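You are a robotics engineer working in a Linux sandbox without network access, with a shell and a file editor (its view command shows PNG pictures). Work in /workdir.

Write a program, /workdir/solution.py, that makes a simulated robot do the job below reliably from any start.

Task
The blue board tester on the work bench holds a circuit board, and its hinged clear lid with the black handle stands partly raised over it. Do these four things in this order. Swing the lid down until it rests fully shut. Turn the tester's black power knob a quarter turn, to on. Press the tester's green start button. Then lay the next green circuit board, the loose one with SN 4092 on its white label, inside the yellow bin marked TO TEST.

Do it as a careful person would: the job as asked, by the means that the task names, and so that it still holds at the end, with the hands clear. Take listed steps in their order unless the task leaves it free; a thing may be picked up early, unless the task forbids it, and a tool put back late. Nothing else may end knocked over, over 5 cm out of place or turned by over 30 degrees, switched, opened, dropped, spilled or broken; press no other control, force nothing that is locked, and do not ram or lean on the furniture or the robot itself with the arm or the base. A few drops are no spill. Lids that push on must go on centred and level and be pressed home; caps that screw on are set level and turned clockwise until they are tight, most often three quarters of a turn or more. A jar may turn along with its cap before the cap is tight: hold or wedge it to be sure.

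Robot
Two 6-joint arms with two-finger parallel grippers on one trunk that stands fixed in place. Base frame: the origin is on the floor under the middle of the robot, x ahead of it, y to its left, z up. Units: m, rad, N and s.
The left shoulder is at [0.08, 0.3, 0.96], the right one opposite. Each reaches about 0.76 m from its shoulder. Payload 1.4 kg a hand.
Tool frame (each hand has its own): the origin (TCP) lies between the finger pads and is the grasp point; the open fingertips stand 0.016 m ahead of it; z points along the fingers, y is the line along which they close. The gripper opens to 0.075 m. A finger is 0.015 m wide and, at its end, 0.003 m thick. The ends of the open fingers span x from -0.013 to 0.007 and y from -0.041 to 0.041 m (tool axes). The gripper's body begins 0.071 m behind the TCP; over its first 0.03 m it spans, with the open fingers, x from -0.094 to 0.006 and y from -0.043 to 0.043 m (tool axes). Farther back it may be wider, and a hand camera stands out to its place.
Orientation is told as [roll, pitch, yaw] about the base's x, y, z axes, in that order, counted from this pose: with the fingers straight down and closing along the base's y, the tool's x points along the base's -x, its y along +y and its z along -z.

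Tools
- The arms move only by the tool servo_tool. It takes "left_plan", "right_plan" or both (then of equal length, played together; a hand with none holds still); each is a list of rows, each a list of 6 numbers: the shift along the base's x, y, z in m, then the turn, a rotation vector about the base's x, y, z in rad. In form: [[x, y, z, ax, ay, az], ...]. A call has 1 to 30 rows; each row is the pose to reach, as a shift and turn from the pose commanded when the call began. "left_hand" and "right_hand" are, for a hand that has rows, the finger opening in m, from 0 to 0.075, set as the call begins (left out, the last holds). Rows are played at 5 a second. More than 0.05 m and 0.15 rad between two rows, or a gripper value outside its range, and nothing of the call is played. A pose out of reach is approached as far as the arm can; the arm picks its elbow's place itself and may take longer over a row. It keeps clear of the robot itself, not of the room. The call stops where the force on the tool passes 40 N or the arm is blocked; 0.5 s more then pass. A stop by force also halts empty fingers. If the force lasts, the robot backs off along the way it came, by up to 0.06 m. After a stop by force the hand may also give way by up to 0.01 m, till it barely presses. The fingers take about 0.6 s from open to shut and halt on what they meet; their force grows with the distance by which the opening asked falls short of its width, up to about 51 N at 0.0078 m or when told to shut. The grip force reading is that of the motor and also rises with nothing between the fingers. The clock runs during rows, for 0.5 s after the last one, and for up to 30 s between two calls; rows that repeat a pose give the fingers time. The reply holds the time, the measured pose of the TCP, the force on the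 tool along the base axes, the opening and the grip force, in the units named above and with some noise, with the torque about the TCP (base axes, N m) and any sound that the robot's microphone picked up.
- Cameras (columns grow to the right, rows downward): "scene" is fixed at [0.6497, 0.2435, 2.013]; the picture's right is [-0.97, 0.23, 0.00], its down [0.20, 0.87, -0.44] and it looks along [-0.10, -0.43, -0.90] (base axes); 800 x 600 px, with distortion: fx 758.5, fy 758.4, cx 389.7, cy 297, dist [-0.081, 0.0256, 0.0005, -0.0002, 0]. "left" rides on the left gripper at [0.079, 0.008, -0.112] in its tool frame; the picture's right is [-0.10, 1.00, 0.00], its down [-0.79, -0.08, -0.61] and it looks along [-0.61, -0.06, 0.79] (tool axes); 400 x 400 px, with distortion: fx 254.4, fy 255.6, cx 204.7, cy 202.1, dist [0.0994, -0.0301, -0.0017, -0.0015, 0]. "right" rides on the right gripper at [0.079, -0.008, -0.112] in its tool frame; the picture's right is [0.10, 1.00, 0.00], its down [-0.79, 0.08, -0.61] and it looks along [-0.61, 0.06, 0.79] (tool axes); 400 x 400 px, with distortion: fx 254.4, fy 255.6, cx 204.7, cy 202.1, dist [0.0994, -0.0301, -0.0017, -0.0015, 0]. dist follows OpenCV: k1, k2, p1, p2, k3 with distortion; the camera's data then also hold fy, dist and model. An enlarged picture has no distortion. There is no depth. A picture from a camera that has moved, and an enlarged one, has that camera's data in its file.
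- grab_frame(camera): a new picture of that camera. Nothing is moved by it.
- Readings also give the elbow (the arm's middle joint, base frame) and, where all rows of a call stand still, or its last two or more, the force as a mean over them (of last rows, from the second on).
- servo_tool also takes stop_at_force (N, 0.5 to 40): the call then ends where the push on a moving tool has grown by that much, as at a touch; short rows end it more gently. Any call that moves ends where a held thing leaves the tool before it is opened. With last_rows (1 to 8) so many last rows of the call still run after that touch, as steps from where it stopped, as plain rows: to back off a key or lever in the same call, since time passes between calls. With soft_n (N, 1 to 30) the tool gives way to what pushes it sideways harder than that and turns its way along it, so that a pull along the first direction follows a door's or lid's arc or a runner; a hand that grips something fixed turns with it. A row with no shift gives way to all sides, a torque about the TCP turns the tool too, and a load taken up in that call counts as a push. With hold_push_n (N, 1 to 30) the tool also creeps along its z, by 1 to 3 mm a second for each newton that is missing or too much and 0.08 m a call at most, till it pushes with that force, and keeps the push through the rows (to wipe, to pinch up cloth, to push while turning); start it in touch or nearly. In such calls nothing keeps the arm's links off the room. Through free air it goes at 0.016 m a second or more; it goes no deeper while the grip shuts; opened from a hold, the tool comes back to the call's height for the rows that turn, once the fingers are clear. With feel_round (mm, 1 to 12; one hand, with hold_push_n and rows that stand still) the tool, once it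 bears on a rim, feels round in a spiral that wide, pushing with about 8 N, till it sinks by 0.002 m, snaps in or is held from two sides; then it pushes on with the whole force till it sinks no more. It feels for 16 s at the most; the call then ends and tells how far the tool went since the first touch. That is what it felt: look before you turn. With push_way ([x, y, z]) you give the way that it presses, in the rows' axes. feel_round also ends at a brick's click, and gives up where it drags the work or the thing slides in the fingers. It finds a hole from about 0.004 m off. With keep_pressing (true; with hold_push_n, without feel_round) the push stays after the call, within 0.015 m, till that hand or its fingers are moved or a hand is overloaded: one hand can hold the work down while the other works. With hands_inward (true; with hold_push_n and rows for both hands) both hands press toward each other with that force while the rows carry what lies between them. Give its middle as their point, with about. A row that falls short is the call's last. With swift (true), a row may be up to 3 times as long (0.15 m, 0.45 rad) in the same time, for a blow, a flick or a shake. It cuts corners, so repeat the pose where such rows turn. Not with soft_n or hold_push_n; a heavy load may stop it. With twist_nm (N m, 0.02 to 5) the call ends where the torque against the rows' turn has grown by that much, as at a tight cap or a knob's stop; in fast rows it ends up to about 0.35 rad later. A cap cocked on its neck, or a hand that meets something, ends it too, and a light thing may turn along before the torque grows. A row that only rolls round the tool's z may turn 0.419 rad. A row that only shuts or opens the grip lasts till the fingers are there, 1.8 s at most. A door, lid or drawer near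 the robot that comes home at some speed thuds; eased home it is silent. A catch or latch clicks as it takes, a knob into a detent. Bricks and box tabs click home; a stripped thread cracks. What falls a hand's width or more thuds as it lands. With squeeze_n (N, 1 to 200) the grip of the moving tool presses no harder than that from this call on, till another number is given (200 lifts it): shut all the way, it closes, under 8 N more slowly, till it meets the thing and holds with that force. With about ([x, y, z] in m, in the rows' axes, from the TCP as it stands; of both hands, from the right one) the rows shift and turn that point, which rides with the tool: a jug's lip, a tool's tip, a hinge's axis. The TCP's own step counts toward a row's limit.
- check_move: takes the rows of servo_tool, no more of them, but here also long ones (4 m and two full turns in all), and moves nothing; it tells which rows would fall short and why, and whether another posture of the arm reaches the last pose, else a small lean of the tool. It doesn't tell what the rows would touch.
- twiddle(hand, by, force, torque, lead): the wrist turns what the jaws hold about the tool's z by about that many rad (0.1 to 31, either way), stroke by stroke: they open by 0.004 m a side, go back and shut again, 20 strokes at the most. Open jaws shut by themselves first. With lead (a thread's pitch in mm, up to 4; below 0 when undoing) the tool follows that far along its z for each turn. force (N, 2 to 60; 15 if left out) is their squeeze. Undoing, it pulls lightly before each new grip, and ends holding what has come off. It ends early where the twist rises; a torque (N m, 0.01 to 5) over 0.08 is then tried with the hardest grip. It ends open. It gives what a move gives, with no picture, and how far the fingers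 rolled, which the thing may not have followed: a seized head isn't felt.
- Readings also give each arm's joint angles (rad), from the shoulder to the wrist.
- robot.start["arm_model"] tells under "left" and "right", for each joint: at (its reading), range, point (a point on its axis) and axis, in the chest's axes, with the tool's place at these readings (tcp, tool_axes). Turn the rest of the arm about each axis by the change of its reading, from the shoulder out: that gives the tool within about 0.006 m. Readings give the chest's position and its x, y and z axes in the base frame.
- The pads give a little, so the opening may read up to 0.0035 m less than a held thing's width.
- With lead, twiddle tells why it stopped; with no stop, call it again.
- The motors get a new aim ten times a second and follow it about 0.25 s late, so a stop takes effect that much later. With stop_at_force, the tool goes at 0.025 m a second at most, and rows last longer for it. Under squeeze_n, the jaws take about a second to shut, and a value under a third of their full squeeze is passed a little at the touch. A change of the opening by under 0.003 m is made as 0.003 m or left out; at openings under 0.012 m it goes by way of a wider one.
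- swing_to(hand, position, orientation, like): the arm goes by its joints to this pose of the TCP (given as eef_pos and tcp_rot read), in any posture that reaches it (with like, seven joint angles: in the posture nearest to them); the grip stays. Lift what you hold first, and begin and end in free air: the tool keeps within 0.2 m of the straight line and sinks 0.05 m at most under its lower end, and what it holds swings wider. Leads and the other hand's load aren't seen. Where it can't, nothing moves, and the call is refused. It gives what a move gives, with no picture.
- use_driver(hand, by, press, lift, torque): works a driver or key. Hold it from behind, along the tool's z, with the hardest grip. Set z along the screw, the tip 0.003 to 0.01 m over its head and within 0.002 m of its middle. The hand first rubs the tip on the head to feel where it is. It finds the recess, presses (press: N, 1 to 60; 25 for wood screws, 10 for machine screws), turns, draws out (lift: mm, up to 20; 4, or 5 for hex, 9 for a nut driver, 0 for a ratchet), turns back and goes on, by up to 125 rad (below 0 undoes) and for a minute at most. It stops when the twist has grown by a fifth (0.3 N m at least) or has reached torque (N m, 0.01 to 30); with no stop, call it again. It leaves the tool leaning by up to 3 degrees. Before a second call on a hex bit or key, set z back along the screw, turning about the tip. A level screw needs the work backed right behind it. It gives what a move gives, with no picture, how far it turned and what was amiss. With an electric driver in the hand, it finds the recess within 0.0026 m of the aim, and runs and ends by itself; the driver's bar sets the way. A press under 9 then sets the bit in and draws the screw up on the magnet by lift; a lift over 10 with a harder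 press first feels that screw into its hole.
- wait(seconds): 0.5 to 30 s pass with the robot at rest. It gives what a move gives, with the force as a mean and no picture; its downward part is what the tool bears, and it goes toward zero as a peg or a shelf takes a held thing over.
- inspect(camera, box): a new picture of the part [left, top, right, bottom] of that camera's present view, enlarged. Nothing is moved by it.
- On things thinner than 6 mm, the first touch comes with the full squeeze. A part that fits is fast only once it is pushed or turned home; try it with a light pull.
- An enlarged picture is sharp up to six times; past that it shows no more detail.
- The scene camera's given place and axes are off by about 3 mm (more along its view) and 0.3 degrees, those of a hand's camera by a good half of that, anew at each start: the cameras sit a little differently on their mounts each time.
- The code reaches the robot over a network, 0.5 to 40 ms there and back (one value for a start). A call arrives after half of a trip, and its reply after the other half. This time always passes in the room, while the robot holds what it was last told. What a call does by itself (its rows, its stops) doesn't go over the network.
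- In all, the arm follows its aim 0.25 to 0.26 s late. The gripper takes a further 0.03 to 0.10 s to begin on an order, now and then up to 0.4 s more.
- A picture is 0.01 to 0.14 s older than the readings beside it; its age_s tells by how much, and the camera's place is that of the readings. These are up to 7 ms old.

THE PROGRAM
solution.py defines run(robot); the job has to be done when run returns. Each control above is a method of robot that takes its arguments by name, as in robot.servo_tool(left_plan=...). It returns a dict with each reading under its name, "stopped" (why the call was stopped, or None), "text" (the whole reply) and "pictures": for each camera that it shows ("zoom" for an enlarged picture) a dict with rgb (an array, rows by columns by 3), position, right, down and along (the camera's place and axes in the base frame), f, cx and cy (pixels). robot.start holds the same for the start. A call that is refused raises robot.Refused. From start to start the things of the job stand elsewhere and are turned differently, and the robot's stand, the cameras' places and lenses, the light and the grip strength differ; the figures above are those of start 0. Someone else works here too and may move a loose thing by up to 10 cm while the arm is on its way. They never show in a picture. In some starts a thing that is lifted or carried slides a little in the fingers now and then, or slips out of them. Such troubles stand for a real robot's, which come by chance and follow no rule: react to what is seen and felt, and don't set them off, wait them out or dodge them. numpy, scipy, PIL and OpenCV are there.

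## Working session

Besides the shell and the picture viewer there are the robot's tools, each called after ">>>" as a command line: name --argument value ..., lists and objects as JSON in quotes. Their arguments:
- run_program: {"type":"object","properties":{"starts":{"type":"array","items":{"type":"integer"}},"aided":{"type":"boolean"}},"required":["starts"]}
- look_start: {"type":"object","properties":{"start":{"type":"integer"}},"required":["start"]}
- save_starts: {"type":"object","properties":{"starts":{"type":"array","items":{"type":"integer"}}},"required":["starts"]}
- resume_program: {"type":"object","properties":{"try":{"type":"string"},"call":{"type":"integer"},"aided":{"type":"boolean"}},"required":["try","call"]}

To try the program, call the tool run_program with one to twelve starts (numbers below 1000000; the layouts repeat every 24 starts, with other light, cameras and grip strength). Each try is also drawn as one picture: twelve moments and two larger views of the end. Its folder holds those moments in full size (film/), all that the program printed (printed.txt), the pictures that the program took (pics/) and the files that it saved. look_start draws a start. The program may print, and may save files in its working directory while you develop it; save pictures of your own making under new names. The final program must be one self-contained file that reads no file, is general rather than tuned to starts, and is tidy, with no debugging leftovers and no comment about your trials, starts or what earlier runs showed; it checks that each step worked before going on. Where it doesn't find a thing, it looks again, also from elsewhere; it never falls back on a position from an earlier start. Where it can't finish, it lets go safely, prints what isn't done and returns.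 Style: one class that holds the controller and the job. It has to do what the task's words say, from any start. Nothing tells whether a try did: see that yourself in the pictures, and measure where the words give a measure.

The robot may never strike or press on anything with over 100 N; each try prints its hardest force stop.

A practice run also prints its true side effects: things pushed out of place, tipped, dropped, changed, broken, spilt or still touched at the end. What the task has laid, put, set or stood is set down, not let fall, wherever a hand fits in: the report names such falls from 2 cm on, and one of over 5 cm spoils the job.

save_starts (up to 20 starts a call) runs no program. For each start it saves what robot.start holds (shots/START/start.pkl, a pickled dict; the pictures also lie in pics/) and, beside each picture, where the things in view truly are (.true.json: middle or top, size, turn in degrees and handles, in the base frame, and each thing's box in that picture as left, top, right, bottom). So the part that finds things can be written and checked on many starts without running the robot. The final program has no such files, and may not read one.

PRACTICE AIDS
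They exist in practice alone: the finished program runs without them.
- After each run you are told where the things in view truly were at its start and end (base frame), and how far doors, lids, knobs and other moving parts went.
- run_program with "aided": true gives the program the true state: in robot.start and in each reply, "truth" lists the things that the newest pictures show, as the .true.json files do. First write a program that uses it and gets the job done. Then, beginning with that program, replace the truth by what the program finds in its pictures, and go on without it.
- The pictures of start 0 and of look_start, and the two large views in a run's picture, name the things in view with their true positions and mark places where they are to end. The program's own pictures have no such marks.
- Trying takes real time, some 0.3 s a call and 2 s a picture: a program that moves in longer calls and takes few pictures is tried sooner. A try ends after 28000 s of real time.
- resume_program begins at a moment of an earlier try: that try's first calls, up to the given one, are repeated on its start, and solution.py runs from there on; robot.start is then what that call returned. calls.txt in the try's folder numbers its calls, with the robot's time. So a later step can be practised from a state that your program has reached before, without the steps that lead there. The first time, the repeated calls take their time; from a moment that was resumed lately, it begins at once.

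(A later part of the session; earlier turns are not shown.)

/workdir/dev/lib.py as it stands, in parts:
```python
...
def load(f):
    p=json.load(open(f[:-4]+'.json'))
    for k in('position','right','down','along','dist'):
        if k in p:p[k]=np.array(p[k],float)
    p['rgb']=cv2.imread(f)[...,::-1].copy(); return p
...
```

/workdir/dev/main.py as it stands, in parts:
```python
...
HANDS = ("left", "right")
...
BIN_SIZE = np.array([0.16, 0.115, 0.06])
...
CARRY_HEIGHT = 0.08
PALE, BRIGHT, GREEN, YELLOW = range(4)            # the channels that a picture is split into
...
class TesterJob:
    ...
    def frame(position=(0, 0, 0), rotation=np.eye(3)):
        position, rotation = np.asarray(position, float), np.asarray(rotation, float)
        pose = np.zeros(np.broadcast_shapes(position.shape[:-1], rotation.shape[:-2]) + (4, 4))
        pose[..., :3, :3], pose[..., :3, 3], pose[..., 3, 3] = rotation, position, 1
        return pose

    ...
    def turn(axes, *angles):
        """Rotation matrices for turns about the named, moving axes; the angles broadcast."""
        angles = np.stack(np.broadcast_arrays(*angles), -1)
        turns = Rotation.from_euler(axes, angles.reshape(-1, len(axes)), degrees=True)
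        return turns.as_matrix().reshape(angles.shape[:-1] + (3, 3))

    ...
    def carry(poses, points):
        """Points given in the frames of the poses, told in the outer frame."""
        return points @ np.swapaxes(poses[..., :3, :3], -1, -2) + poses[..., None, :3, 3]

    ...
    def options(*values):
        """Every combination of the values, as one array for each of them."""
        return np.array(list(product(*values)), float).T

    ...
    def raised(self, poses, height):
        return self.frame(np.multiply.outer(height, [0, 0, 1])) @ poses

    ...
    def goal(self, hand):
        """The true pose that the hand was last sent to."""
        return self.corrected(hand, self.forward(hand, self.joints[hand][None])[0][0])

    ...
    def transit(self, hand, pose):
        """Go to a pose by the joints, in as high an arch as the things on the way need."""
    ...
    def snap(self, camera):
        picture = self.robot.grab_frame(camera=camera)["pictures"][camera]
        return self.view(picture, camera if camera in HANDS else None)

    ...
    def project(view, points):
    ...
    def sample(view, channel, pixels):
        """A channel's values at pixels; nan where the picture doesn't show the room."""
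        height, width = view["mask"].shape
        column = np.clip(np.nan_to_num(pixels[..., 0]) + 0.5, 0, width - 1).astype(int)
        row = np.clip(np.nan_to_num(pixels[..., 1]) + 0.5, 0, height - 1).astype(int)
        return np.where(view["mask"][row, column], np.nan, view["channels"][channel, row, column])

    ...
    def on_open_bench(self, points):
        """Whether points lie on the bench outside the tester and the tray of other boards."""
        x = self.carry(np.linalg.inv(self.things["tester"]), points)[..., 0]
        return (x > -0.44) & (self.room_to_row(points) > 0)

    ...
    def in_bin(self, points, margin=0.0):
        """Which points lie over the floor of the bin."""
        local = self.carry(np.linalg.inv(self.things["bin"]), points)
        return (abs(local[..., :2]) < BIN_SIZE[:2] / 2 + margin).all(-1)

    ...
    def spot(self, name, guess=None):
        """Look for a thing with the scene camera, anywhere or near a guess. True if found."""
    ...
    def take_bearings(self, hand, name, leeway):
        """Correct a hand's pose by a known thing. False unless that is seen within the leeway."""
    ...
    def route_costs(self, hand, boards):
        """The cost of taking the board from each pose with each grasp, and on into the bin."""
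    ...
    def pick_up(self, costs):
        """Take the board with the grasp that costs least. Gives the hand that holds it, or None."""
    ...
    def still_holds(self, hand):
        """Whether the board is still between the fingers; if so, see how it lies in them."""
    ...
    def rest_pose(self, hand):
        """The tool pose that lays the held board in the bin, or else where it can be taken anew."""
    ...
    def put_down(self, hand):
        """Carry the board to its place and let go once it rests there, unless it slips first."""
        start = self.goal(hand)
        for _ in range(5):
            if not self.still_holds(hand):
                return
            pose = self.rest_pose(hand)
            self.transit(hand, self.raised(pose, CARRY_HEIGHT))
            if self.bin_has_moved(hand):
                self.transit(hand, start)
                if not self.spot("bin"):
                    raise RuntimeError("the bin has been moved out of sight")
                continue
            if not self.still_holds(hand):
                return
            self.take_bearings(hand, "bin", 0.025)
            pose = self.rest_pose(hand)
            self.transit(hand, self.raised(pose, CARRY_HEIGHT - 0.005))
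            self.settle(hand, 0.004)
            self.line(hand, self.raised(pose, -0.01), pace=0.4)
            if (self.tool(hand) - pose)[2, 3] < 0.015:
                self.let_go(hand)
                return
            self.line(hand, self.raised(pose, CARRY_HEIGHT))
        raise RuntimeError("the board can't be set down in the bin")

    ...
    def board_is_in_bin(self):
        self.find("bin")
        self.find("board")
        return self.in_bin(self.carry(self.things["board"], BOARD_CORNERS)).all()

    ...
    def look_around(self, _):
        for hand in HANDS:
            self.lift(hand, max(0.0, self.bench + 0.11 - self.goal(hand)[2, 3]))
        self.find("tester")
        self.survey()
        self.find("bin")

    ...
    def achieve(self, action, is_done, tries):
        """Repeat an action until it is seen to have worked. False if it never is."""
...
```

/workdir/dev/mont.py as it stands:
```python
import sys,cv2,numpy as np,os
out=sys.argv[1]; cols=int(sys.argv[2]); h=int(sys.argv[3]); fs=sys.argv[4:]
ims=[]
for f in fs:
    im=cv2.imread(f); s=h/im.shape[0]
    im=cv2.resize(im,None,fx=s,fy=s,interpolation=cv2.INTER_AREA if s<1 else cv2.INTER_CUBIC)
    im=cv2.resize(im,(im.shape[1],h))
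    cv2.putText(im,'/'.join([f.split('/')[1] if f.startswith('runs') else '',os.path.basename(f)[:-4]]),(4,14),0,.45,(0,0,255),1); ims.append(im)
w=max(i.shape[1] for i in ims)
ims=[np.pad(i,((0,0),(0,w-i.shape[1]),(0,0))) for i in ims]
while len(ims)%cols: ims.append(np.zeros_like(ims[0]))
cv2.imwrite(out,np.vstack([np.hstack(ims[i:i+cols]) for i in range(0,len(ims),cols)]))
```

View /tmp/m.png

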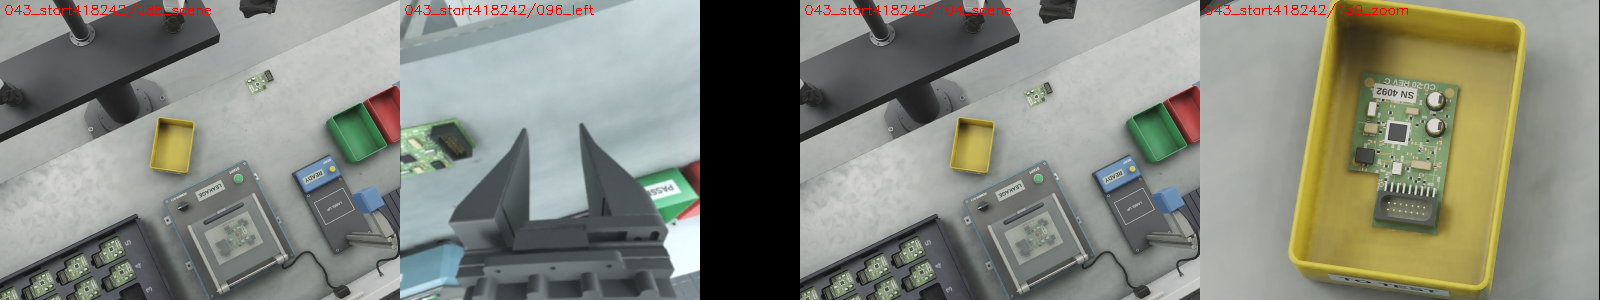

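>>> run_program --starts '[600000,607033,614042,621051,628060,635069,663129,677147,698198,733267,740276,761303]'

```text
start 600000: the program ran to its end; ended at 181 s after 100 calls; force stops 0; side effects: none; picture: runs/044_start600000/film.png
truly, at the start (base frame, m): tester lid middle [0.812, -0.2, 1.056], turned to 35.0 degrees (shut 0.0, open 100.0); tester power switch middle [0.647, -0.29, 0.966], turned to 0.0 degrees (shut 0.0, open 90.0); green start button middle [0.645, -0.11, 0.961], slid to -0.0 (shut 0.0, open 0.004); circuit board middle [0.455, -0.08, 0.887], turned 148.0 degrees; test bin top [0.489, -0.267, 0.884], turned -21.0 degrees; to test bin middle [0.489, -0.267, 0.91], turned -21.0 degrees; passed bin middle [0.68, 0.3, 0.91], turned -180.0 degrees; rework bin middle [0.68, 0.435, 0.91], turned -180.0 degrees; circuit board middle [0.668, -0.548, 0.918], turned 179.0 degrees
truly, at the end (base frame, m): tester lid middle [0.793, -0.2, 0.998], turned to 0.0 degrees (shut 0.0, open 100.0); tester power switch middle [0.647, -0.29, 0.966], turned to 89.5 degrees (shut 0.0, open 90.0); green start button middle [0.645, -0.11, 0.961], slid to -0.0 (shut 0.0, open 0.004); circuit board middle [0.473, -0.256, 0.891], turned -111.0 degrees; test bin top [0.489, -0.267, 0.884], turned -21.0 degrees; to test bin middle [0.489, -0.267, 0.91], turned -21.0 degrees
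truly, parts that move: tester lid turns from 0 (shut) to 100 (open) degrees: 35 at the start, -0 to 35 on the way, 0 at the end; tester power switch turns from 0 (shut) to 90 (open) degrees: 0 at the start, 0 to 90 on the way, 89.5 at the end; green start button slides from 0 (shut) to 4 (open) mm: -0 at the start, -0 to 4 on the way, -0 at the end; yellow read button slides from 0 (shut) to 4 (open) mm: -0 at the start, -0 to -0 on the way, -0 at the end

start 607033: the program ran to its end; ended at 419 s after 223 calls; force stops 0; side effects: none; picture: runs/044_start607033/film.png
truly, at the start (base frame, m): tester lid middle [0.812, 0.15, 1.056], turned to 35.0 degrees (shut 0.0, open 100.0); tester power switch middle [0.647, 0.06, 0.966], turned to 0.0 degrees (shut 0.0, open 90.0); green start button middle [0.645, 0.24, 0.961], slid to -0.0 (shut 0.0, open 0.004); circuit board middle [0.473, 0.091, 0.887], turned 18.0 degrees; test bin top [0.446, -0.207, 0.884], turned -22.0 degrees; to test bin middle [0.446, -0.207, 0.91], turned -22.0 degrees; circuit board middle [0.668, -0.422, 0.918], turned -180.0 degrees; circuit board middle [0.668, -0.31, 0.918], turned 180.0 degrees; circuit board middle [0.668, -0.198, 0.918], turned 179.0 degrees
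truly, at the end (base frame, m): tester lid middle [0.793, 0.15, 0.998], turned to 0.0 degrees (shut 0.0, open 100.0); tester power switch middle [0.647, 0.06, 0.966], turned to 89.5 degrees (shut 0.0, open 90.0); green start button middle [0.645, 0.24, 0.961], slid to -0.0 (shut 0.0, open 0.004); circuit board middle [0.466, -0.213, 0.891], turned 68.0 degrees; test bin top [0.447, -0.205, 0.884], turned -22.0 degrees; white near button middle [0.394, -0.73, 0.904], slid to -0.0 (shut 0.0, open 0.004); to test bin middle [0.447, -0.205, 0.91], turned -22.0 degrees; drive switch middle [0.495, -0.735, 0.909], turned to 0.0 degrees (shut 0.0, open 90.0); clamp switch middle [0.495, -0.81, 0.909], turned to 0.0 degrees (shut 0.0, open 90.0)
truly, parts that move: tester lid turns from 0 (shut) to 100 (open) degrees: 35 at the start, -0 to 35 on the way, 0 at the end; tester power switch turns from 0 (shut) to 90 (open) degrees: 0 at the start, 0 to 90 on the way, 89.5 at the end; green start button slides from 0 (shut) to 4 (open) mm: -0 at the start, -0 to 4 on the way, -0 at the end; yellow read button slides from 0 (shut) to 4 (open) mm: -0 at the start, -0 to -0 on the way, -0 at the end; drive switch turns from 0 (shut) to 90 (open) degrees: 0 at the start, 0 to 0 on the way, 0 at the end; clamp switch turns from 0 (shut) to 90 (open) degrees: 0 at the start, 0 to 0 on the way, 0 at the end; white near button slides from 0 (shut) to 4 (open) mm: -0 at the start, -0 to -0 on the way, -0 at the end
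Trouble: the board can't be set down in the bin.

start 614042: the program ran to its end; ended at 216 s after 106 calls; force stops 0; side effects: none; picture: runs/044_start614042/film.png
truly, at the start (base frame, m): tester lid middle [0.812, -0.15, 1.056], turned to 35.0 degrees (shut 0.0, open 100.0); tester power switch middle [0.647, -0.24, 0.966], turned to 0.0 degrees (shut 0.0, open 90.0); green start button middle [0.645, -0.06, 0.961], slid to -0.0 (shut 0.0, open 0.004); circuit board middle [0.464, 0.135, 0.887], turned -140.0 degrees; test bin top [0.447, -0.153, 0.884], turned 14.0 degrees; to test bin middle [0.447, -0.153, 0.91], turned 14.0 degrees; passed bin middle [0.68, 0.35, 0.91], turned -180.0 degrees; circuit board middle [0.668, -0.498, 0.918], turned 179.0 degrees; yellow read button middle [0.745, 0.222, 0.914], slid to -0.0 (shut 0.0, open 0.004); rework bin middle [0.68, 0.485, 0.91], turned -180.0 degrees
truly, at the end (base frame, m): tester lid middle [0.793, -0.15, 0.998], turned to 0.0 degrees (shut 0.0, open 100.0); tester power switch middle [0.647, -0.24, 0.966], turned to 90.0 degrees (shut 0.0, open 90.0); green start button middle [0.645, -0.06, 0.961], slid to -0.0 (shut 0.0, open 0.004); circuit board middle [0.442, -0.149, 0.891], turned -76.0 degrees; test bin top [0.447, -0.153, 0.884], turned 14.0 degrees; to test bin middle [0.447, -0.153, 0.91], turned 14.0 degrees
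truly, parts that move: tester lid turns from 0 (shut) to 100 (open) degrees: 35 at the start, -0 to 35 on the way, 0 at the end; tester power switch turns from 0 (shut) to 90 (open) degrees: 0 at the start, 0 to 90 on the way, 90 at the end; green start button slides from 0 (shut) to 4 (open) mm: -0 at the start, -0 to 4 on the way, -0 at the end; yellow read button slides from 0 (shut) to 4 (open) mm: -0 at the start, -0 to -0 on the way, -0 at the end

start 621051: the program ran to its end; ended at 198 s after 102 calls; force stops 0; side effects: none; picture: runs/044_start621051/film.png
truly, at the start (base frame, m): tester lid middle [0.812, -0.25, 1.056], turned to 35.0 degrees (shut 0.0, open 100.0); tester power switch middle [0.647, -0.34, 0.966], turned to 0.0 degrees (shut 0.0, open 90.0); green start button middle [0.645, -0.16, 0.961], slid to -0.0 (shut 0.0, open 0.004); circuit board middle [0.385, 0.092, 0.887], turned -41.0 degrees; test bin top [0.472, -0.235, 0.884], turned -168.0 degrees; to test bin middle [0.472, -0.235, 0.91], turned -168.0 degrees; passed bin middle [0.68, 0.25, 0.91], turned -180.0 degrees; rework bin middle [0.68, 0.385, 0.91], turned -180.0 degrees; circuit board middle [0.668, -0.598, 0.918], turned 179.0 degrees
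truly, at the end (base frame, m): tester lid middle [0.793, -0.25, 0.998], turned to 0.0 degrees (shut 0.0, open 100.0); tester power switch middle [0.647, -0.34, 0.966], turned to 90.0 degrees (shut 0.0, open 90.0); green start button middle [0.645, -0.16, 0.961], slid to -0.0 (shut 0.0, open 0.004); circuit board middle [0.496, -0.245, 0.891], turned -78.0 degrees; test bin top [0.472, -0.235, 0.884], turned -168.0 degrees; to test bin middle [0.472, -0.235, 0.91], turned -168.0 degrees
truly, parts that move: tester lid turns from 0 (shut) to 100 (open) degrees: 35 at the start, -0 to 35 on the way, 0 at the end; tester power switch turns from 0 (shut) to 90 (open) degrees: 0 at the start, 0 to 90 on the way, 90 at the end; green start button slides from 0 (shut) to 4 (open) mm: -0 at the start, -0 to 4 on the way, -0 at the end; yellow read button slides from 0 (shut) to 4 (open) mm: -0 at the start, -0 to -0 on the way, -0 at the end

start 628060: the program ran to its end; ended at 208 s after 102 calls; force stops 0; side effects: none; picture: runs/044_start628060/film.png
truly, at the start (base frame, m): tester lid middle [0.812, 0.15, 1.056], turned to 35.0 degrees (shut 0.0, open 100.0); tester power switch middle [0.647, 0.06, 0.966], turned to 0.0 degrees (shut 0.0, open 90.0); green start button middle [0.645, 0.24, 0.961], slid to -0.0 (shut 0.0, open 0.004); circuit board middle [0.472, 0.261, 0.887], turned 67.0 degrees; test bin top [0.495, -0.008, 0.884], turned 122.0 degrees; to test bin middle [0.495, -0.008, 0.91], turned 122.0 degrees; circuit board middle [0.668, -0.198, 0.918], turned 179.0 degrees; circuit board middle [0.668, -0.31, 0.918], turned 180.0 degrees; circuit board middle [0.668, -0.422, 0.918], turned -180.0 degrees
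truly, at the end (base frame, m): tester lid middle [0.793, 0.15, 0.998], turned to 0.0 degrees (shut 0.0, open 100.0); tester power switch middle [0.647, 0.06, 0.966], turned to 89.6 degrees (shut 0.0, open 90.0); green start button middle [0.645, 0.24, 0.961], slid to -0.0 (shut 0.0, open 0.004); circuit board middle [0.516, -0.015, 0.891], turned 32.0 degrees; test bin top [0.495, -0.008, 0.884], turned 122.0 degrees; white near button middle [0.394, -0.73, 0.904], slid to -0.0 (shut 0.0, open 0.004); black far button middle [0.394, -0.78, 0.904], slid to -0.0 (shut 0.0, open 0.004); drive switch middle [0.495, -0.735, 0.909], turned to 0.0 degrees (shut 0.0, open 90.0); clamp switch middle [0.495, -0.81, 0.909], turned to 0.0 degrees (shut 0.0, open 90.0)
truly, parts that move: tester lid turns from 0 (shut) to 100 (open) degrees: 35 at the start, -0 to 35 on the way, 0 at the end; tester power switch turns from 0 (shut) to 90 (open) degrees: 0 at the start, 0 to 89.6 on the way, 89.6 at the end; green start button slides from 0 (shut) to 4 (open) mm: -0 at the start, -0 to 4 on the way, -0 at the end; yellow read button slides from 0 (shut) to 4 (open) mm: -0 at the start, -0 to -0 on the way, -0 at the end; white near button slides from 0 (shut) to 4 (open) mm: -0 at the start, -0 to -0 on the way, -0 at the end; black far button slides from 0 (shut) to 4 (open) mm: -0 at the start, -0 to -0 on the way, -0 at the end; drive switch turns from 0 (shut) to 90 (open) degrees: 0 at the start, 0 to 0 on the way, 0 at the end; clamp switch turns from 0 (shut) to 90 (open) degrees: 0 at the start, 0 to 0 on the way, 0 at the end

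start 635069: the program ran to its end; ended at 216 s after 107 calls; force stops 0; side effects: none; picture: runs/044_start635069/film.png
truly, at the start (base frame, m): tester lid middle [0.812, 0.15, 1.056], turned to 35.0 degrees (shut 0.0, open 100.0); tester power switch middle [0.647, 0.06, 0.966], turned to 0.0 degrees (shut 0.0, open 90.0); green start button middle [0.645, 0.24, 0.961], slid to -0.0 (shut 0.0, open 0.004); circuit board middle [0.459, 0.179, 0.887], turned -92.0 degrees; test bin top [0.391, -0.079, 0.884], turned 100.0 degrees; to test bin middle [0.391, -0.079, 0.91], turned 100.0 degrees; circuit board middle [0.668, -0.198, 0.918], turned 179.0 degrees; circuit board middle [0.668, -0.31, 0.918], turned 180.0 degrees; circuit board middle [0.668, -0.422, 0.918], turned -180.0 degrees; circuit board middle [0.741, -0.198, 0.918], turned -179.0 degrees
truly, at the end (base frame, m): tester lid middle [0.793, 0.15, 0.998], turned to 0.0 degrees (shut 0.0, open 100.0); tester power switch middle [0.647, 0.06, 0.966], turned to 90.0 degrees (shut 0.0, open 90.0); green start button middle [0.645, 0.24, 0.961], slid to -0.0 (shut 0.0, open 0.004); circuit board middle [0.389, -0.079, 0.891], turned 176.0 degrees; test bin top [0.391, -0.079, 0.884], turned 100.0 degrees; white near button middle [0.394, -0.73, 0.904], slid to -0.0 (shut 0.0, open 0.004); black far button middle [0.394, -0.78, 0.904], slid to -0.0 (shut 0.0, open 0.004); drive switch middle [0.495, -0.735, 0.909], turned to 0.0 degrees (shut 0.0, open 90.0); clamp switch middle [0.495, -0.81, 0.909], turned to 0.0 degrees (shut 0.0, open 90.0); to test bin middle [0.391, -0.079, 0.91], turned 100.0 degrees
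truly, parts that move: tester lid turns from 0 (shut) to 100 (open) degrees: 35 at the start, -0 to 35 on the way, 0 at the end; tester power switch turns from 0 (shut) to 90 (open) degrees: 0 at the start, 0 to 90 on the way, 90 at the end; green start button slides from 0 (shut) to 4 (open) mm: -0 at the start, -0 to 4 on the way, -0 at the end; drive switch turns from 0 (shut) to 90 (open) degrees: 0 at the start, 0 to 0 on the way, 0 at the end; yellow read button slides from 0 (shut) to 4 (open) mm: -0 at the start, -0 to -0 on the way, -0 at the end; white near button slides from 0 (shut) to 4 (open) mm: -0 at the start, -0 to -0 on the way, -0 at the end; black far button slides from 0 (shut) to 4 (open) mm: -0 at the start, -0 to -0 on the way, -0 at the end; clamp switch turns from 0 (shut) to 90 (open) degrees: 0 at the start, 0 to 0 on the way, 0 at the end

start 663129: the program ran to its end; ended at 189 s after 101 calls; force stops 0; side effects: none; picture: runs/044_start663129/film.png
truly, at the start (base frame, m): tester lid middle [0.812, -0.15, 1.056], turned to 35.0 degrees (shut 0.0, open 100.0); tester power switch middle [0.647, -0.24, 0.966], turned to 0.0 degrees (shut 0.0, open 90.0); green start button middle [0.645, -0.06, 0.961], slid to -0.0 (shut 0.0, open 0.004); circuit board middle [0.404, -0.228, 0.887], turned 70.0 degrees; test bin top [0.434, -0.404, 0.884], turned -84.0 degrees; to test bin middle [0.434, -0.404, 0.91], turned -84.0 degrees; passed bin middle [0.68, 0.35, 0.91], turned -180.0 degrees; yellow read button middle [0.745, 0.222, 0.914], slid to -0.0 (shut 0.0, open 0.004); rework bin middle [0.68, 0.485, 0.91], turned -180.0 degrees
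truly, at the end (base frame, m): tester lid middle [0.793, -0.15, 0.998], turned to 0.0 degrees (shut 0.0, open 100.0); tester power switch middle [0.647, -0.24, 0.966], turned to 90.0 degrees (shut 0.0, open 90.0); green start button middle [0.645, -0.06, 0.961], slid to -0.0 (shut 0.0, open 0.004); circuit board middle [0.443, -0.425, 0.891], turned 7.0 degrees; test bin top [0.434, -0.404, 0.884], turned -84.0 degrees; to test bin middle [0.434, -0.404, 0.91], turned -84.0 degrees
truly, parts that move: tester lid turns from 0 (shut) to 100 (open) degrees: 35 at the start, -0 to 35 on the way, 0 at the end; tester power switch turns from 0 (shut) to 90 (open) degrees: 0 at the start, 0 to 90 on the way, 90 at the end; green start button slides from 0 (shut) to 4 (open) mm: -0 at the start, -0 to 4 on the way, -0 at the end; yellow read button slides from 0 (shut) to 4 (open) mm: -0 at the start, -0 to -0 on the way, -0 at the end

start 677147: the program ran to its end; ended at 211 s after 107 calls; force stops 0; side effects: none; picture: runs/044_start677147/film.png
truly, at the start (base frame, m): tester lid middle [0.812, -0.1, 1.056], turned to 35.0 degrees (shut 0.0, open 100.0); tester power switch middle [0.647, -0.19, 0.966], turned to 0.0 degrees (shut 0.0, open 90.0); green start button middle [0.645, -0.01, 0.961], slid to -0.0 (shut 0.0, open 0.004); circuit board middle [0.517, 0.13, 0.887], turned -165.0 degrees; test bin top [0.472, -0.115, 0.884], turned -115.0 degrees; to test bin middle [0.472, -0.115, 0.91], turned -115.0 degrees; passed bin middle [0.68, 0.4, 0.91], turned -180.0 degrees; circuit board middle [0.668, -0.448, 0.918], turned 179.0 degrees
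truly, at the end (base frame, m): tester lid middle [0.793, -0.1, 0.998], turned to 0.0 degrees (shut 0.0, open 100.0); tester power switch middle [0.647, -0.19, 0.966], turned to 89.8 degrees (shut 0.0, open 90.0); green start button middle [0.645, -0.01, 0.961], slid to -0.0 (shut 0.0, open 0.004); circuit board middle [0.484, -0.107, 0.891], turned 155.0 degrees; test bin top [0.472, -0.115, 0.884], turned -115.0 degrees
truly, parts that move: tester lid turns from 0 (shut) to 100 (open) degrees: 35 at the start, -0 to 35 on the way, 0 at the end; tester power switch turns from 0 (shut) to 90 (open) degrees: 0 at the start, 0 to 89.8 on the way, 89.8 at the end; green start button slides from 0 (shut) to 4 (open) mm: -0 at the start, -0 to 4 on the way, -0 at the end; yellow read button slides from 0 (shut) to 4 (open) mm: -0 at the start, -0 to -0 on the way, -0 at the end

start 698198: the program ran to its end; ended at 189 s after 111 calls; force stops 0; side effects: none; picture: runs/044_start698198/film.png
truly, at the start (base frame, m): tester lid middle [0.812, -0.25, 1.056], turned to 35.0 degrees (shut 0.0, open 100.0); tester power switch middle [0.647, -0.34, 0.966], turned to 0.0 degrees (shut 0.0, open 90.0); green start button middle [0.645, -0.16, 0.961], slid to -0.0 (shut 0.0, open 0.004); circuit board middle [0.373, -0.072, 0.887], turned 179.0 degrees; test bin top [0.468, -0.288, 0.884], turned 138.0 degrees; to test bin middle [0.468, -0.288, 0.91], turned 138.0 degrees; rework bin middle [0.68, 0.385, 0.91], turned -180.0 degrees; circuit board middle [0.668, -0.598, 0.918], turned 179.0 degrees
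truly, at the end (base frame, m): tester lid middle [0.793, -0.25, 0.998], turned to 0.0 degrees (shut 0.0, open 100.0); tester power switch middle [0.647, -0.34, 0.966], turned to 89.5 degrees (shut 0.0, open 90.0); green start button middle [0.645, -0.16, 0.961], slid to -0.0 (shut 0.0, open 0.004); circuit board middle [0.458, -0.276, 0.891], turned -131.0 degrees; test bin top [0.468, -0.288, 0.884], turned 138.0 degrees; to test bin middle [0.468, -0.288, 0.91], turned 138.0 degrees
truly, parts that move: tester lid turns from 0 (shut) to 100 (open) degrees: 35 at the start, -0 to 35 on the way, 0 at the end; tester power switch turns from 0 (shut) to 90 (open) degrees: 0 at the start, 0 to 89.5 on the way, 89.5 at the end; green start button slides from 0 (shut) to 4 (open) mm: -0 at the start, -0 to 4 on the way, -0 at the end; yellow read button slides from 0 (shut) to 4 (open) mm: -0 at the start, -0 to -0 on the way, -0 at the end

start 733267: the program ran to its end; ended at 236 s after 119 calls; force stops 0; side effects: none; picture: runs/044_start733267/film.png
truly, at the start (base frame, m): tester lid middle [0.812, -0.1, 1.056], turned to 35.0 degrees (shut 0.0, open 100.0); tester power switch middle [0.647, -0.19, 0.966], turned to 0.0 degrees (shut 0.0, open 90.0); green start button middle [0.645, -0.01, 0.961], slid to -0.0 (shut 0.0, open 0.004); circuit board middle [0.374, -0.186, 0.887], turned 136.0 degrees; test bin top [0.423, -0.493, 0.884], turned 151.0 degrees; to test bin middle [0.423, -0.493, 0.91], turned 151.0 degrees; passed bin middle [0.68, 0.4, 0.91], turned -180.0 degrees; circuit board middle [0.668, -0.448, 0.918], turned 179.0 degrees; yellow read button middle [0.745, 0.272, 0.914], slid to -0.0 (shut 0.0,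 open 0.004)
truly, at the end (base frame, m): tester lid middle [0.793, -0.1, 0.998], turned to 0.0 degrees (shut 0.0, open 100.0); tester power switch middle [0.647, -0.19, 0.966], turned to 90.0 degrees (shut 0.0, open 90.0); green start button middle [0.645, -0.01, 0.961], slid to -0.0 (shut 0.0, open 0.004); circuit board middle [0.42, -0.494, 0.891], turned -120.0 degrees; test bin top [0.423, -0.493, 0.884], turned 151.0 degrees; to test bin middle [0.423, -0.493, 0.91], turned 151.0 degrees
truly, parts that move: tester lid turns from 0 (shut) to 100 (open) degrees: 35 at the start, -0 to 35 on the way, 0 at the end; tester power switch turns from 0 (shut) to 90 (open) degrees: 0 at the start, 0 to 90 on the way, 90 at the end; green start button slides from 0 (shut) to 4 (open) mm: -0 at the start, -0 to 4 on the way, -0 at the end; yellow read button slides from 0 (shut) to 4 (open) mm: -0 at the start, -0 to -0 on the way, -0 at the end

start 740276: the program ran to its end; ended at 220 s after 115 calls; force stops 0; side effects: none; picture: runs/044_start740276/film.png
truly, at the start (base frame, m): tester lid middle [0.812, -0.1, 1.056], turned to 35.0 degrees (shut 0.0, open 100.0); tester power switch middle [0.647, -0.19, 0.966], turned to 0.0 degrees (shut 0.0, open 90.0); green start button middle [0.645, -0.01, 0.961], slid to -0.0 (shut 0.0, open 0.004); circuit board middle [0.428, -0.017, 0.887], turned -3.0 degrees; test bin top [0.466, -0.389, 0.884], turned 33.0 degrees; to test bin middle [0.466, -0.389, 0.91], turned 33.0 degrees; passed bin middle [0.68, 0.4, 0.91], turned -180.0 degrees; circuit board middle [0.668, -0.448, 0.918], turned 179.0 degrees; yellow read button middle [0.745, 0.272, 0.914], slid to -0.0 (shut 0.0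, open 0.004); rework bin middle [0.68, 0.535, 0.91], turned -180.0 degrees
truly, at the end (base frame, m): tester lid middle [0.793, -0.1, 0.998], turned to 0.0 degrees (shut 0.0, open 100.0); tester power switch middle [0.647, -0.19, 0.966], turned to 90.0 degrees (shut 0.0, open 90.0); green start button middle [0.645, -0.01, 0.961], slid to -0.0 (shut 0.0, open 0.004); circuit board middle [0.458, -0.414, 0.891], turned -57.0 degrees; test bin top [0.466, -0.389, 0.884], turned 34.0 degrees; to test bin middle [0.466, -0.389, 0.91], turned 34.0 degrees
truly, parts that move: tester lid turns from 0 (shut) to 100 (open) degrees: 35 at the start, -0 to 35 on the way, 0 at the end; tester power switch turns from 0 (shut) to 90 (open) degrees: 0 at the start, 0 to 90 on the way, 90 at the end; green start button slides from 0 (shut) to 4 (open) mm: -0 at the start, -0 to 4 on the way, -0 at the end; yellow read button slides from 0 (shut) to 4 (open) mm: -0 at the start, -0 to -0 on the way, -0 at the end

start 761303: the program ran to its end; ended at 230 s after 119 calls; force stops 0; side effects: none; picture: runs/044_start761303/film.png
truly, at the start (base frame, m): tester lid middle [0.812, -0.1, 1.056], turned to 35.0 degrees (shut 0.0, open 100.0); tester power switch middle [0.647, -0.19, 0.966], turned to 0.0 degrees (shut 0.0, open 90.0); green start button middle [0.645, -0.01, 0.961], slid to -0.0 (shut 0.0, open 0.004); circuit board middle [0.54, -0.002, 0.887], turned 119.0 degrees; test bin top [0.414, -0.184, 0.884], turned 48.0 degrees; to test bin middle [0.414, -0.184, 0.91], turned 48.0 degrees; circuit board middle [0.668, -0.448, 0.918], turned 179.0 degrees; passed bin middle [0.68, 0.4, 0.91], turned -180.0 degrees; circuit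 board middle [0.668, -0.56, 0.918], turned 180.0 degrees; yellow read button middle [0.745, 0.272, 0.914], slid to -0.0 (shut 0.0, open 0.004)
truly, at the end (base frame, m): tester lid middle [0.793, -0.1, 0.998], turned to 0.0 degrees (shut 0.0, open 100.0); tester power switch middle [0.647, -0.19, 0.966], turned to 90.0 degrees (shut 0.0, open 90.0); green start button middle [0.645, -0.01, 0.961], slid to -0.0 (shut 0.0, open 0.004); circuit board middle [0.418, -0.189, 0.891], turned 139.0 degrees; test bin top [0.414, -0.184, 0.884], turned 48.0 degrees; to test bin middle [0.414, -0.184, 0.91], turned 48.0 degrees
truly, parts that move: tester lid turns from 0 (shut) to 100 (open) degrees: 35 at the start, -0 to 35 on the way, 0 at the end; tester power switch turns from 0 (shut) to 90 (open) degrees: 0 at the start, 0 to 90 on the way, 90 at the end; green start button slides from 0 (shut) to 4 (open) mm: -0 at the start, -0 to 4 on the way, -0 at the end; yellow read button slides from 0 (shut) to 4 (open) mm: -0 at the start, -0 to -0 on the way, -0 at the end
```

```bash
cd /workdir; R=runs/044_start607033; awk 'NR>=68{printf "%s:%s@%d ", $1, substr($4,1,2), $2}' $R/calls.txt; echo; ls $R/pics/*.png | xargs -n1 basename | sed 's/.png//' | tail -75 | tr '\n' ' '
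```

```text
68:se@133 69:sw@134 70:gr@134 71:in@134 72:gr@135 73:in@135 74:se@138 75:se@142 76:se@147 77:gr@147 78:se@149 79:se@151 80:gr@151 81:se@153 82:se@156 83:se@160 84:se@164 85:sw@165 86:gr@165 87:in@166 88:gr@166 89:in@166 90:se@169 91:se@174 92:se@178 93:gr@178 94:se@180 95:se@182 96:gr@182 97:se@185 98:se@186 99:se@188 100:se@190 101:se@193 102:se@195 103:gr@195 104:se@200 105:se@204 106:gr@204 107:gr@204 108:se@208 109:se@212 110:gr@212 111:in@212 112:gr@212 113:se@217 114:se@221 115:gr@221 116:gr@221 117:se@225 118:se@229 119:gr@229 120:in@230 121:gr@230 122:se@234 123:se@238 124:gr@238 125:gr@238 126:se@242 127:se@247 128:gr@247 129:in@247 130:gr@247 131:se@251 132:se@255 133:gr@255 134:gr@255 135:se@260 136:se@264 137:gr@264 138:in@264 139:gr@264 140:se@268 141:se@273 142:gr@273 143:gr@273 144:se@277 145:se@281 146:gr@281 147:in@281 148:se@283 149:se@286 150:se@288 151:se@290 152:se@295 153:se@299 154:sw@299 155:gr@299 156:in@300 157:gr@300 158:in@300 159:se@303 160:se@308 161:gr@308 162:se@310 163:se@312 164:gr@312 165:se@314 166:se@316 167:se@319 168:se@321 169:gr@321 170:se@327 171:se@332 172:gr@332 173:gr@332 174:gr@332 175:gr@332 176:se@335 177:se@338 178:se@340 179:gr@340 180:se@342 181:gr@342 182:gr@342 183:gr@342 184:gr@342 185:se@351 186:se@357 187:se@360 188:se@361 189:se@363 190:se@369 191:sw@370 192:gr@370 193:in@370 194:gr@370 195:in@371 196:se@374 197:se@380 198:gr@380 199:se@382 200:se@384 201:gr@384 202:se@386 203:se@388 204:se@390 205:se@393 206:se@395 207:gr@395 208:se@399 209:gr@399 210:gr@399 211:gr@399 212:gr@399 213:se@401 214:se@404 215:se@407 216:se@409 217:se@413 218:se@417 219:sw@418 220:gr@418 221:in@418 222:gr@418 223:in@419 
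064_left 065_zoom 066_zoom 071_left 073_left 083_left 084_zoom 088_scene 089_zoom 090_scene 091_zoom 096_right 100_right 107_scene 108_zoom 109_scene 110_zoom 115_left 118_left 126_left 130_scene 131_left 134_scene 135_zoom 136_left 139_scene 140_left 143_scene 144_zoom 145_left 148_scene 149_left 152_scene 153_zoom 154_left 157_scene 158_left 161_scene 162_zoom 163_left 166_scene 167_left 170_scene 171_zoom 180_scene 181_zoom 182_scene 183_zoom 186_left 189_left 195_left 198_scene 199_left 200_left 201_left 205_left 207_scene 208_left 209_left 210_left 219_scene 220_zoom 221_scene 222_zoom 225_right 228_right 235_right 237_scene 238_right 239_right 240_right 248_scene 249_zoom 250_scene 251_zoom 
```

View /workdir/runs/044_start607033/film.png

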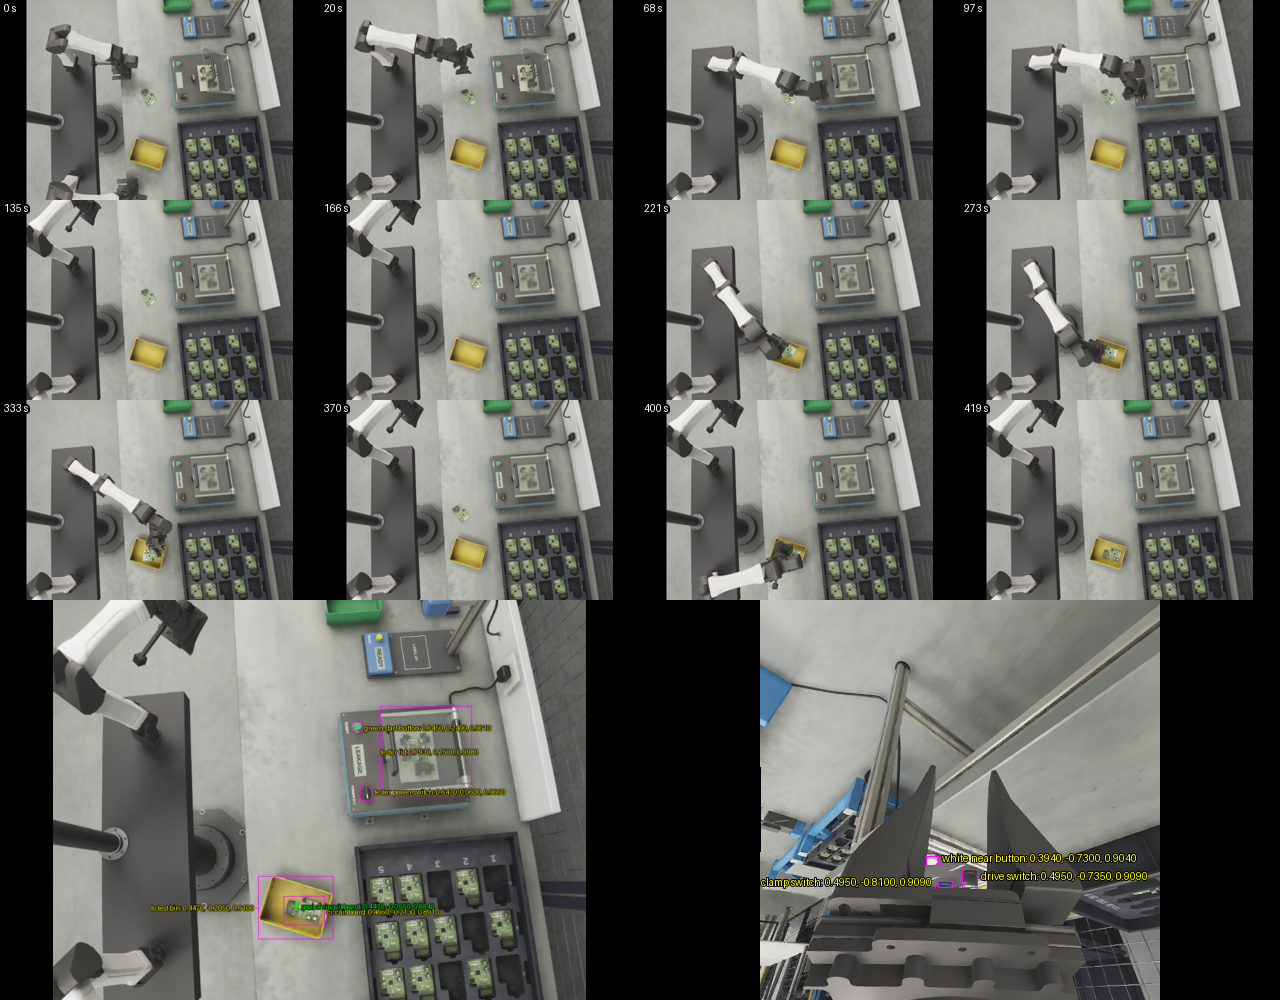

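```bash
cd /workdir; P=runs/044_start607033/pics; python3 dev/mont.py /tmp/m.png 4 400 $P/131_left.png $P/140_left.png $P/199_left.png $P/208_left.png; cat $P/131_left.json | head -c 700; echo; sed -n 1,40p dev/off.py
```

```text
{"position": [0.2815, -0.1336, 1.0127], "right": [0.4562, 0.8892, -0.0347], "down": [0.1537, -0.0403, 0.9873], "along": [0.8765, -0.4556, -0.155], "f": 254.4, "cx": 204.7, "cy": 202.1, "fy": 255.6, "dist": [0.0994, -0.0301, -0.0017, -0.0015, 0], "model": "radial", "age_s": 0.046}
import sys,pickle,time,numpy as np,cv2,importlib
sys.path.insert(0,'/workdir/dev')
from lib import load,truth
import main
from main import *
np.set_printoptions(precision=1,suppress=True,linewidth=170,floatmode='fixed')
class Fake:
    Refused=Exception
    def __init__(s,n): s.start=pickle.load(open(f'/workdir/shots/{n%24}/start.pkl','rb'))
def true_things(J,s):
    T=truth(s); b=T['circuit board']; k=T['to test bin']
    return dict(tester=J.frame([.76,T['tester lid']['centre'][1],.955]),board=J.frame([*b['centre'][:2],.88],J.turn('Z',b['yaw'])),bin=J.frame([*k['centre'][:2],.88],J.turn('Z',k['yaw'])))
def draw(J,rgb,view,model,pose,k=2,im=None,col=(0,0,255)):
    if im is None:
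        im=rgb[...,::-1].copy(); im[view['mask']>0,0]=120; im=cv2.resize(im,None,fx=k,fy=k,interpolation=cv2.INTER_CUBIC)
    for u in J.outline(view,model,pose)[1]:
        if np.isfinite(u).all(): cv2.circle(im,tuple((((u+.5)*k-.5)*16).astype(int).tolist()),20,col,-1,cv2.LINE_AA,4)
    return im
def review(J,v):
    p=dict(rgb=v['rgb'],position=v['camera'][:3,3],right=v['camera'][:3,0],down=v['camera'][:3,1],along=v['camera'][:3,2],f=v['focal'][0],fy=v['focal'][1],cx=v['centre'][0],cy=v['centre'][1],dist=v['lens'])
    w=J.view(p); w['mask']=v['mask']; w['hand']=v['hand']; w['rgb']=v['rgb']; return w
```

View /tmp/m.png

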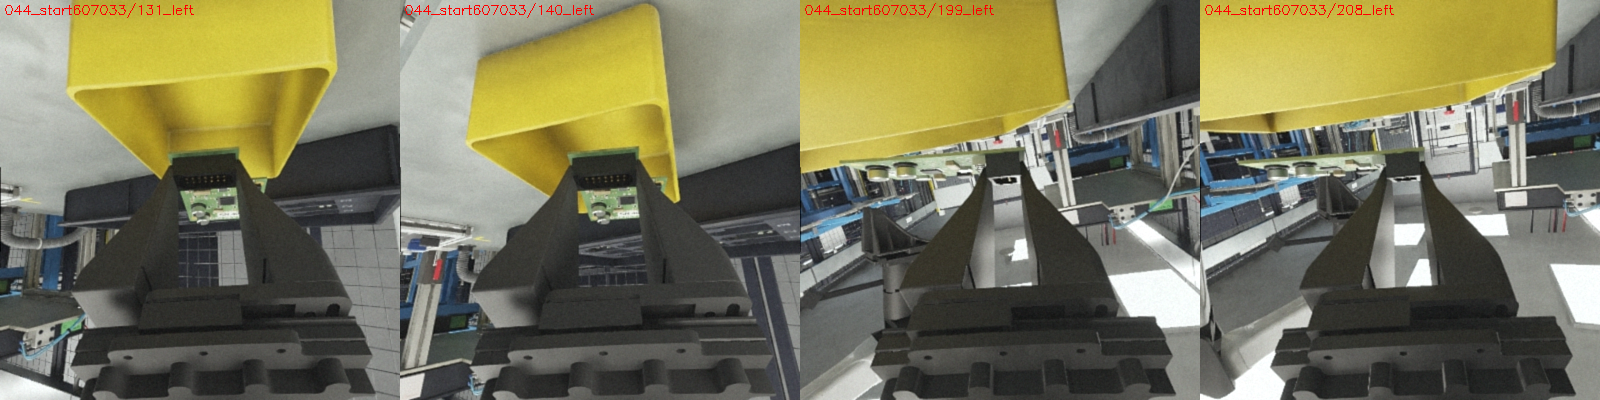

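```bash
cd /workdir; cat dev/main.py dev/hook.py > solution.py; cat >> solution.py <<'E'
class Probe(Dev):
    def counts(s, hand):
        steps = np.arange(-0.2, 0.2, 0.005); out = []
        ground = s.carry(s.things["bin"], s.options(steps, steps, [0]).T)
        ground = ground[s.on_open_bench(ground)]
        for view in (s.snap("scene"), s.snap(hand)):
            eye = view["camera"][:3, 3]
            rise = np.linspace(0, BIN_SIZE[2], 8)[:, None, None] / (eye[2] - s.bench)
            beside = ground[~s.in_bin(ground + rise * (eye - ground), 0.015).any(0)]
            px = s.project(view, beside); hit = s.sample(view, YELLOW, px) > 1; out.append(int(hit.sum()))
        im = cv2.resize(view['rgb'][..., ::-1].copy(), None, fx=2, fy=2)
        for u, h in zip(px, hit): cv2.circle(im, tuple((2 * u).astype(int).tolist()), 2, (0, 0, 255) if h else (255, 0, 0), -1)
        s.k += 1; cv2.imwrite('probe_%02d.jpg' % s.k, im)
        return out
    def bin_has_moved(s, hand):
        e = s.error[hand]; a = s.counts(hand); ok = s.take_bearings(hand, 'bin', 0.025); b = s.counts(hand); e2 = s.error[hand]
        f = lambda e: np.r_[e[:3, 3] * 1e3, np.degrees(Rotation.from_matrix(e[:3, :3]).as_rotvec())]
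        print(hand, 'before', a, 'bearings', ok, 'after', b, f(e), f(e2)); s.error[hand] = e
        s.n = getattr(s, 'n', 0) + 1
        if s.n == 2: raise KeyError
        return True
def run(robot):
    s0 = pickle.load(open('/workdir/shots/1/start.pkl', 'rb'))
    st = dict(s0); st.update(robot.start); st['pictures'] = robot.grab_frame(camera='scene')['pictures']; robot.start = st
    d = Probe(robot); d.look_around(0); d.lid_angle = 0.0
    with suppress(KeyError):
        d.achieve(d.move_board, d.board_is_in_bin, 1)
E
```

```text
(no output)
```

>>> resume_program --try "044_start607033" --call 85

```text
start 607033: the program ran to its end; ended at 230 s after 48 calls; force stops 0; side effects: coat board is still touched; picture: runs/045_start607033/film.png
truly, at the start (base frame, m): tester lid middle [0.812, 0.15, 1.056], turned to 35.0 degrees (shut 0.0, open 100.0); tester power switch middle [0.647, 0.06, 0.966], turned to 0.0 degrees (shut 0.0, open 90.0); green start button middle [0.645, 0.24, 0.961], slid to -0.0 (shut 0.0, open 0.004); circuit board middle [0.473, 0.091, 0.887], turned 18.0 degrees; test bin top [0.446, -0.207, 0.884], turned -22.0 degrees; to test bin middle [0.446, -0.207, 0.91], turned -22.0 degrees; circuit board middle [0.668, -0.422, 0.918], turned -180.0 degrees; circuit board middle [0.668, -0.31, 0.918], turned 180.0 degrees; circuit board middle [0.668, -0.198, 0.918], turned 179.0 degrees
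truly, at the end (base frame, m): tester lid middle [0.793, 0.15, 0.998], turned to 0.0 degrees (shut 0.0, open 100.0); tester power switch middle [0.647, 0.06, 0.966], turned to 89.5 degrees (shut 0.0, open 90.0); green start button middle [0.645, 0.24, 0.961], slid to -0.0 (shut 0.0, open 0.004); circuit board middle [0.453, -0.191, 0.97], turned 65.0 degrees; test bin top [0.446, -0.207, 0.884], turned -22.0 degrees; to test bin middle [0.446, -0.207, 0.91], turned -22.0 degrees; circuit board middle [0.668, -0.198, 0.918], turned 179.0 degrees; circuit board middle [0.668, -0.31, 0.918], turned 180.0 degrees; white near button middle [0.394, -0.73, 0.904], slid to -0.0 (shut 0.0, open 0.004); circuit board middle [0.741, -0.198, 0.918], turned -179.0 degrees; black far button middle [0.394, -0.78, 0.904], slid to -0.0 (shut 0.0, open 0.004); circuit board middle [0.668, -0.422, 0.918], turned -180.0 degrees; circuit board middle [0.741, -0.31, 0.918], turned 180.0 degrees; drive switch middle [0.495, -0.735, 0.909], turned to 0.0 degrees (shut 0.0, open 90.0); circuit board middle [0.741, -0.422, 0.918], turned -180.0 degrees; circuit board middle [0.815, -0.31, 0.918], turned 180.0 degrees
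truly, parts that move: tester lid turns from 0 (shut) to 100 (open) degrees: 35 at the start, -0 to 35 on the way, 0 at the end; tester power switch turns from 0 (shut) to 90 (open) degrees: 0 at the start, 0 to 90 on the way, 89.5 at the end; green start button slides from 0 (shut) to 4 (open) mm: -0 at the start, -0 to 4 on the way, -0 at the end; yellow read button slides from 0 (shut) to 4 (open) mm: -0 at the start, -0 to -0 on the way, -0 at the end; drive switch turns from 0 (shut) to 90 (open) degrees: 0 at the start, 0 to 0 on the way, 0 at the end; white near button slides from 0 (shut) to 4 (open) mm: -0 at the start, -0 to -0 on the way, -0 at the end; black far button slides from 0 (shut) to 4 (open) mm: -0 at the start, -0 to -0 on the way, -0 at the end
left before [0, 157] bearings True after [0, 0] [ 2.6 -2.0  5.9 -0.9 -0.8 -2.0] [ 5.9  5.6 -2.0  1.8  0.6 -3.1]
left before [0, 119] bearings True after [0, 0] [ 2.6 -2.0  5.9 -0.9 -0.8 -2.0] [ 5.8  5.5 -1.6  1.7  0.8 -3.1]
```

```bash
cd /workdir/dev; python3 - <<'E'
s=open('main.py').read()
a='''            pose = self.rest_pose(hand)
            self.transit(hand, self.raised(pose, CARRY_HEIGHT))
            if self.bin_has_moved(hand):
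                self.transit(hand, start)
                if not self.spot("bin"):
                    raise RuntimeError("the bin has been moved out of sight")
                continue
            if not self.still_holds(hand):
                return
            self.take_bearings(hand, "bin", 0.025)
            pose = self.rest_pose(hand)
'''
b='''            self.transit(hand, self.raised(self.rest_pose(hand), CARRY_HEIGHT))
            if not self.still_holds(hand):
                return
            error = self.error[hand]
            self.take_bearings(hand, "bin", 0.025)
            if self.bin_has_moved(hand):
                self.error[hand] = error
                self.transit(hand, start)
                if not self.spot("bin"):
                    raise RuntimeError("the bin has been moved out of sight")
                continue
            pose = self.rest_pose(hand)
'''
assert s.count(a)==1; open('main.py','w').write(s.replace(a,b))
E
cd /workdir; cat dev/main.py dev/hook.py > solution.py; cat >> solution.py <<'E'
class Probe(Dev):
    def bin_has_moved(s, hand):
        r = super().bin_has_moved(hand); s.said.append(r); return r
    def take_bearings(s, hand, name, leeway):
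        r = super().take_bearings(hand, name, leeway); s.b = r; return r
def run(robot):
    s0 = pickle.load(open('/workdir/shots/1/start.pkl', 'rb'))
    st = dict(s0); st.update(robot.start); st['pictures'] = robot.grab_frame(camera='scene')['pictures']; robot.start = st
    d = Probe(robot); d.said = []; d.look_around(0); d.lid_angle = 0.0; d.board_is_in_bin()
    costs = np.array([d.route_costs(hand, d.things["board"][None])[0] for hand in HANDS]); hand = d.pick_up(costs); d.still_holds(hand)
    true, error, start = d.things['bin'], d.error[hand], d.goal(hand)
    for dist in (0.02, 0.035, 0.06):
        out = []
        for a in range(0, 360, 90):
            d.things['bin'] = true @ d.frame(d.turn('Z', a) @ [dist, 0, 0]); d.error[hand] = error
            p = d.rest_pose(hand); inside = d.in_bin((p @ d.load[hand])[None, :3, 3])[0]
            d.transit(hand, d.raised(p, CARRY_HEIGHT + 0.01)); d.take_bearings(hand, 'bin', 0.025)
            out.append('%d: bearings %s moved %s%s' % (a, d.b, d.bin_has_moved(hand), '' if inside else ' (bench spot)'))
        print(dist, out)
    d.things['bin'], d.error[hand] = true, error; d.transit(hand, start); d.said = []
    d.put_down(hand); print(d.said, d.board_is_in_bin())
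E
```

```text
(no output)
```

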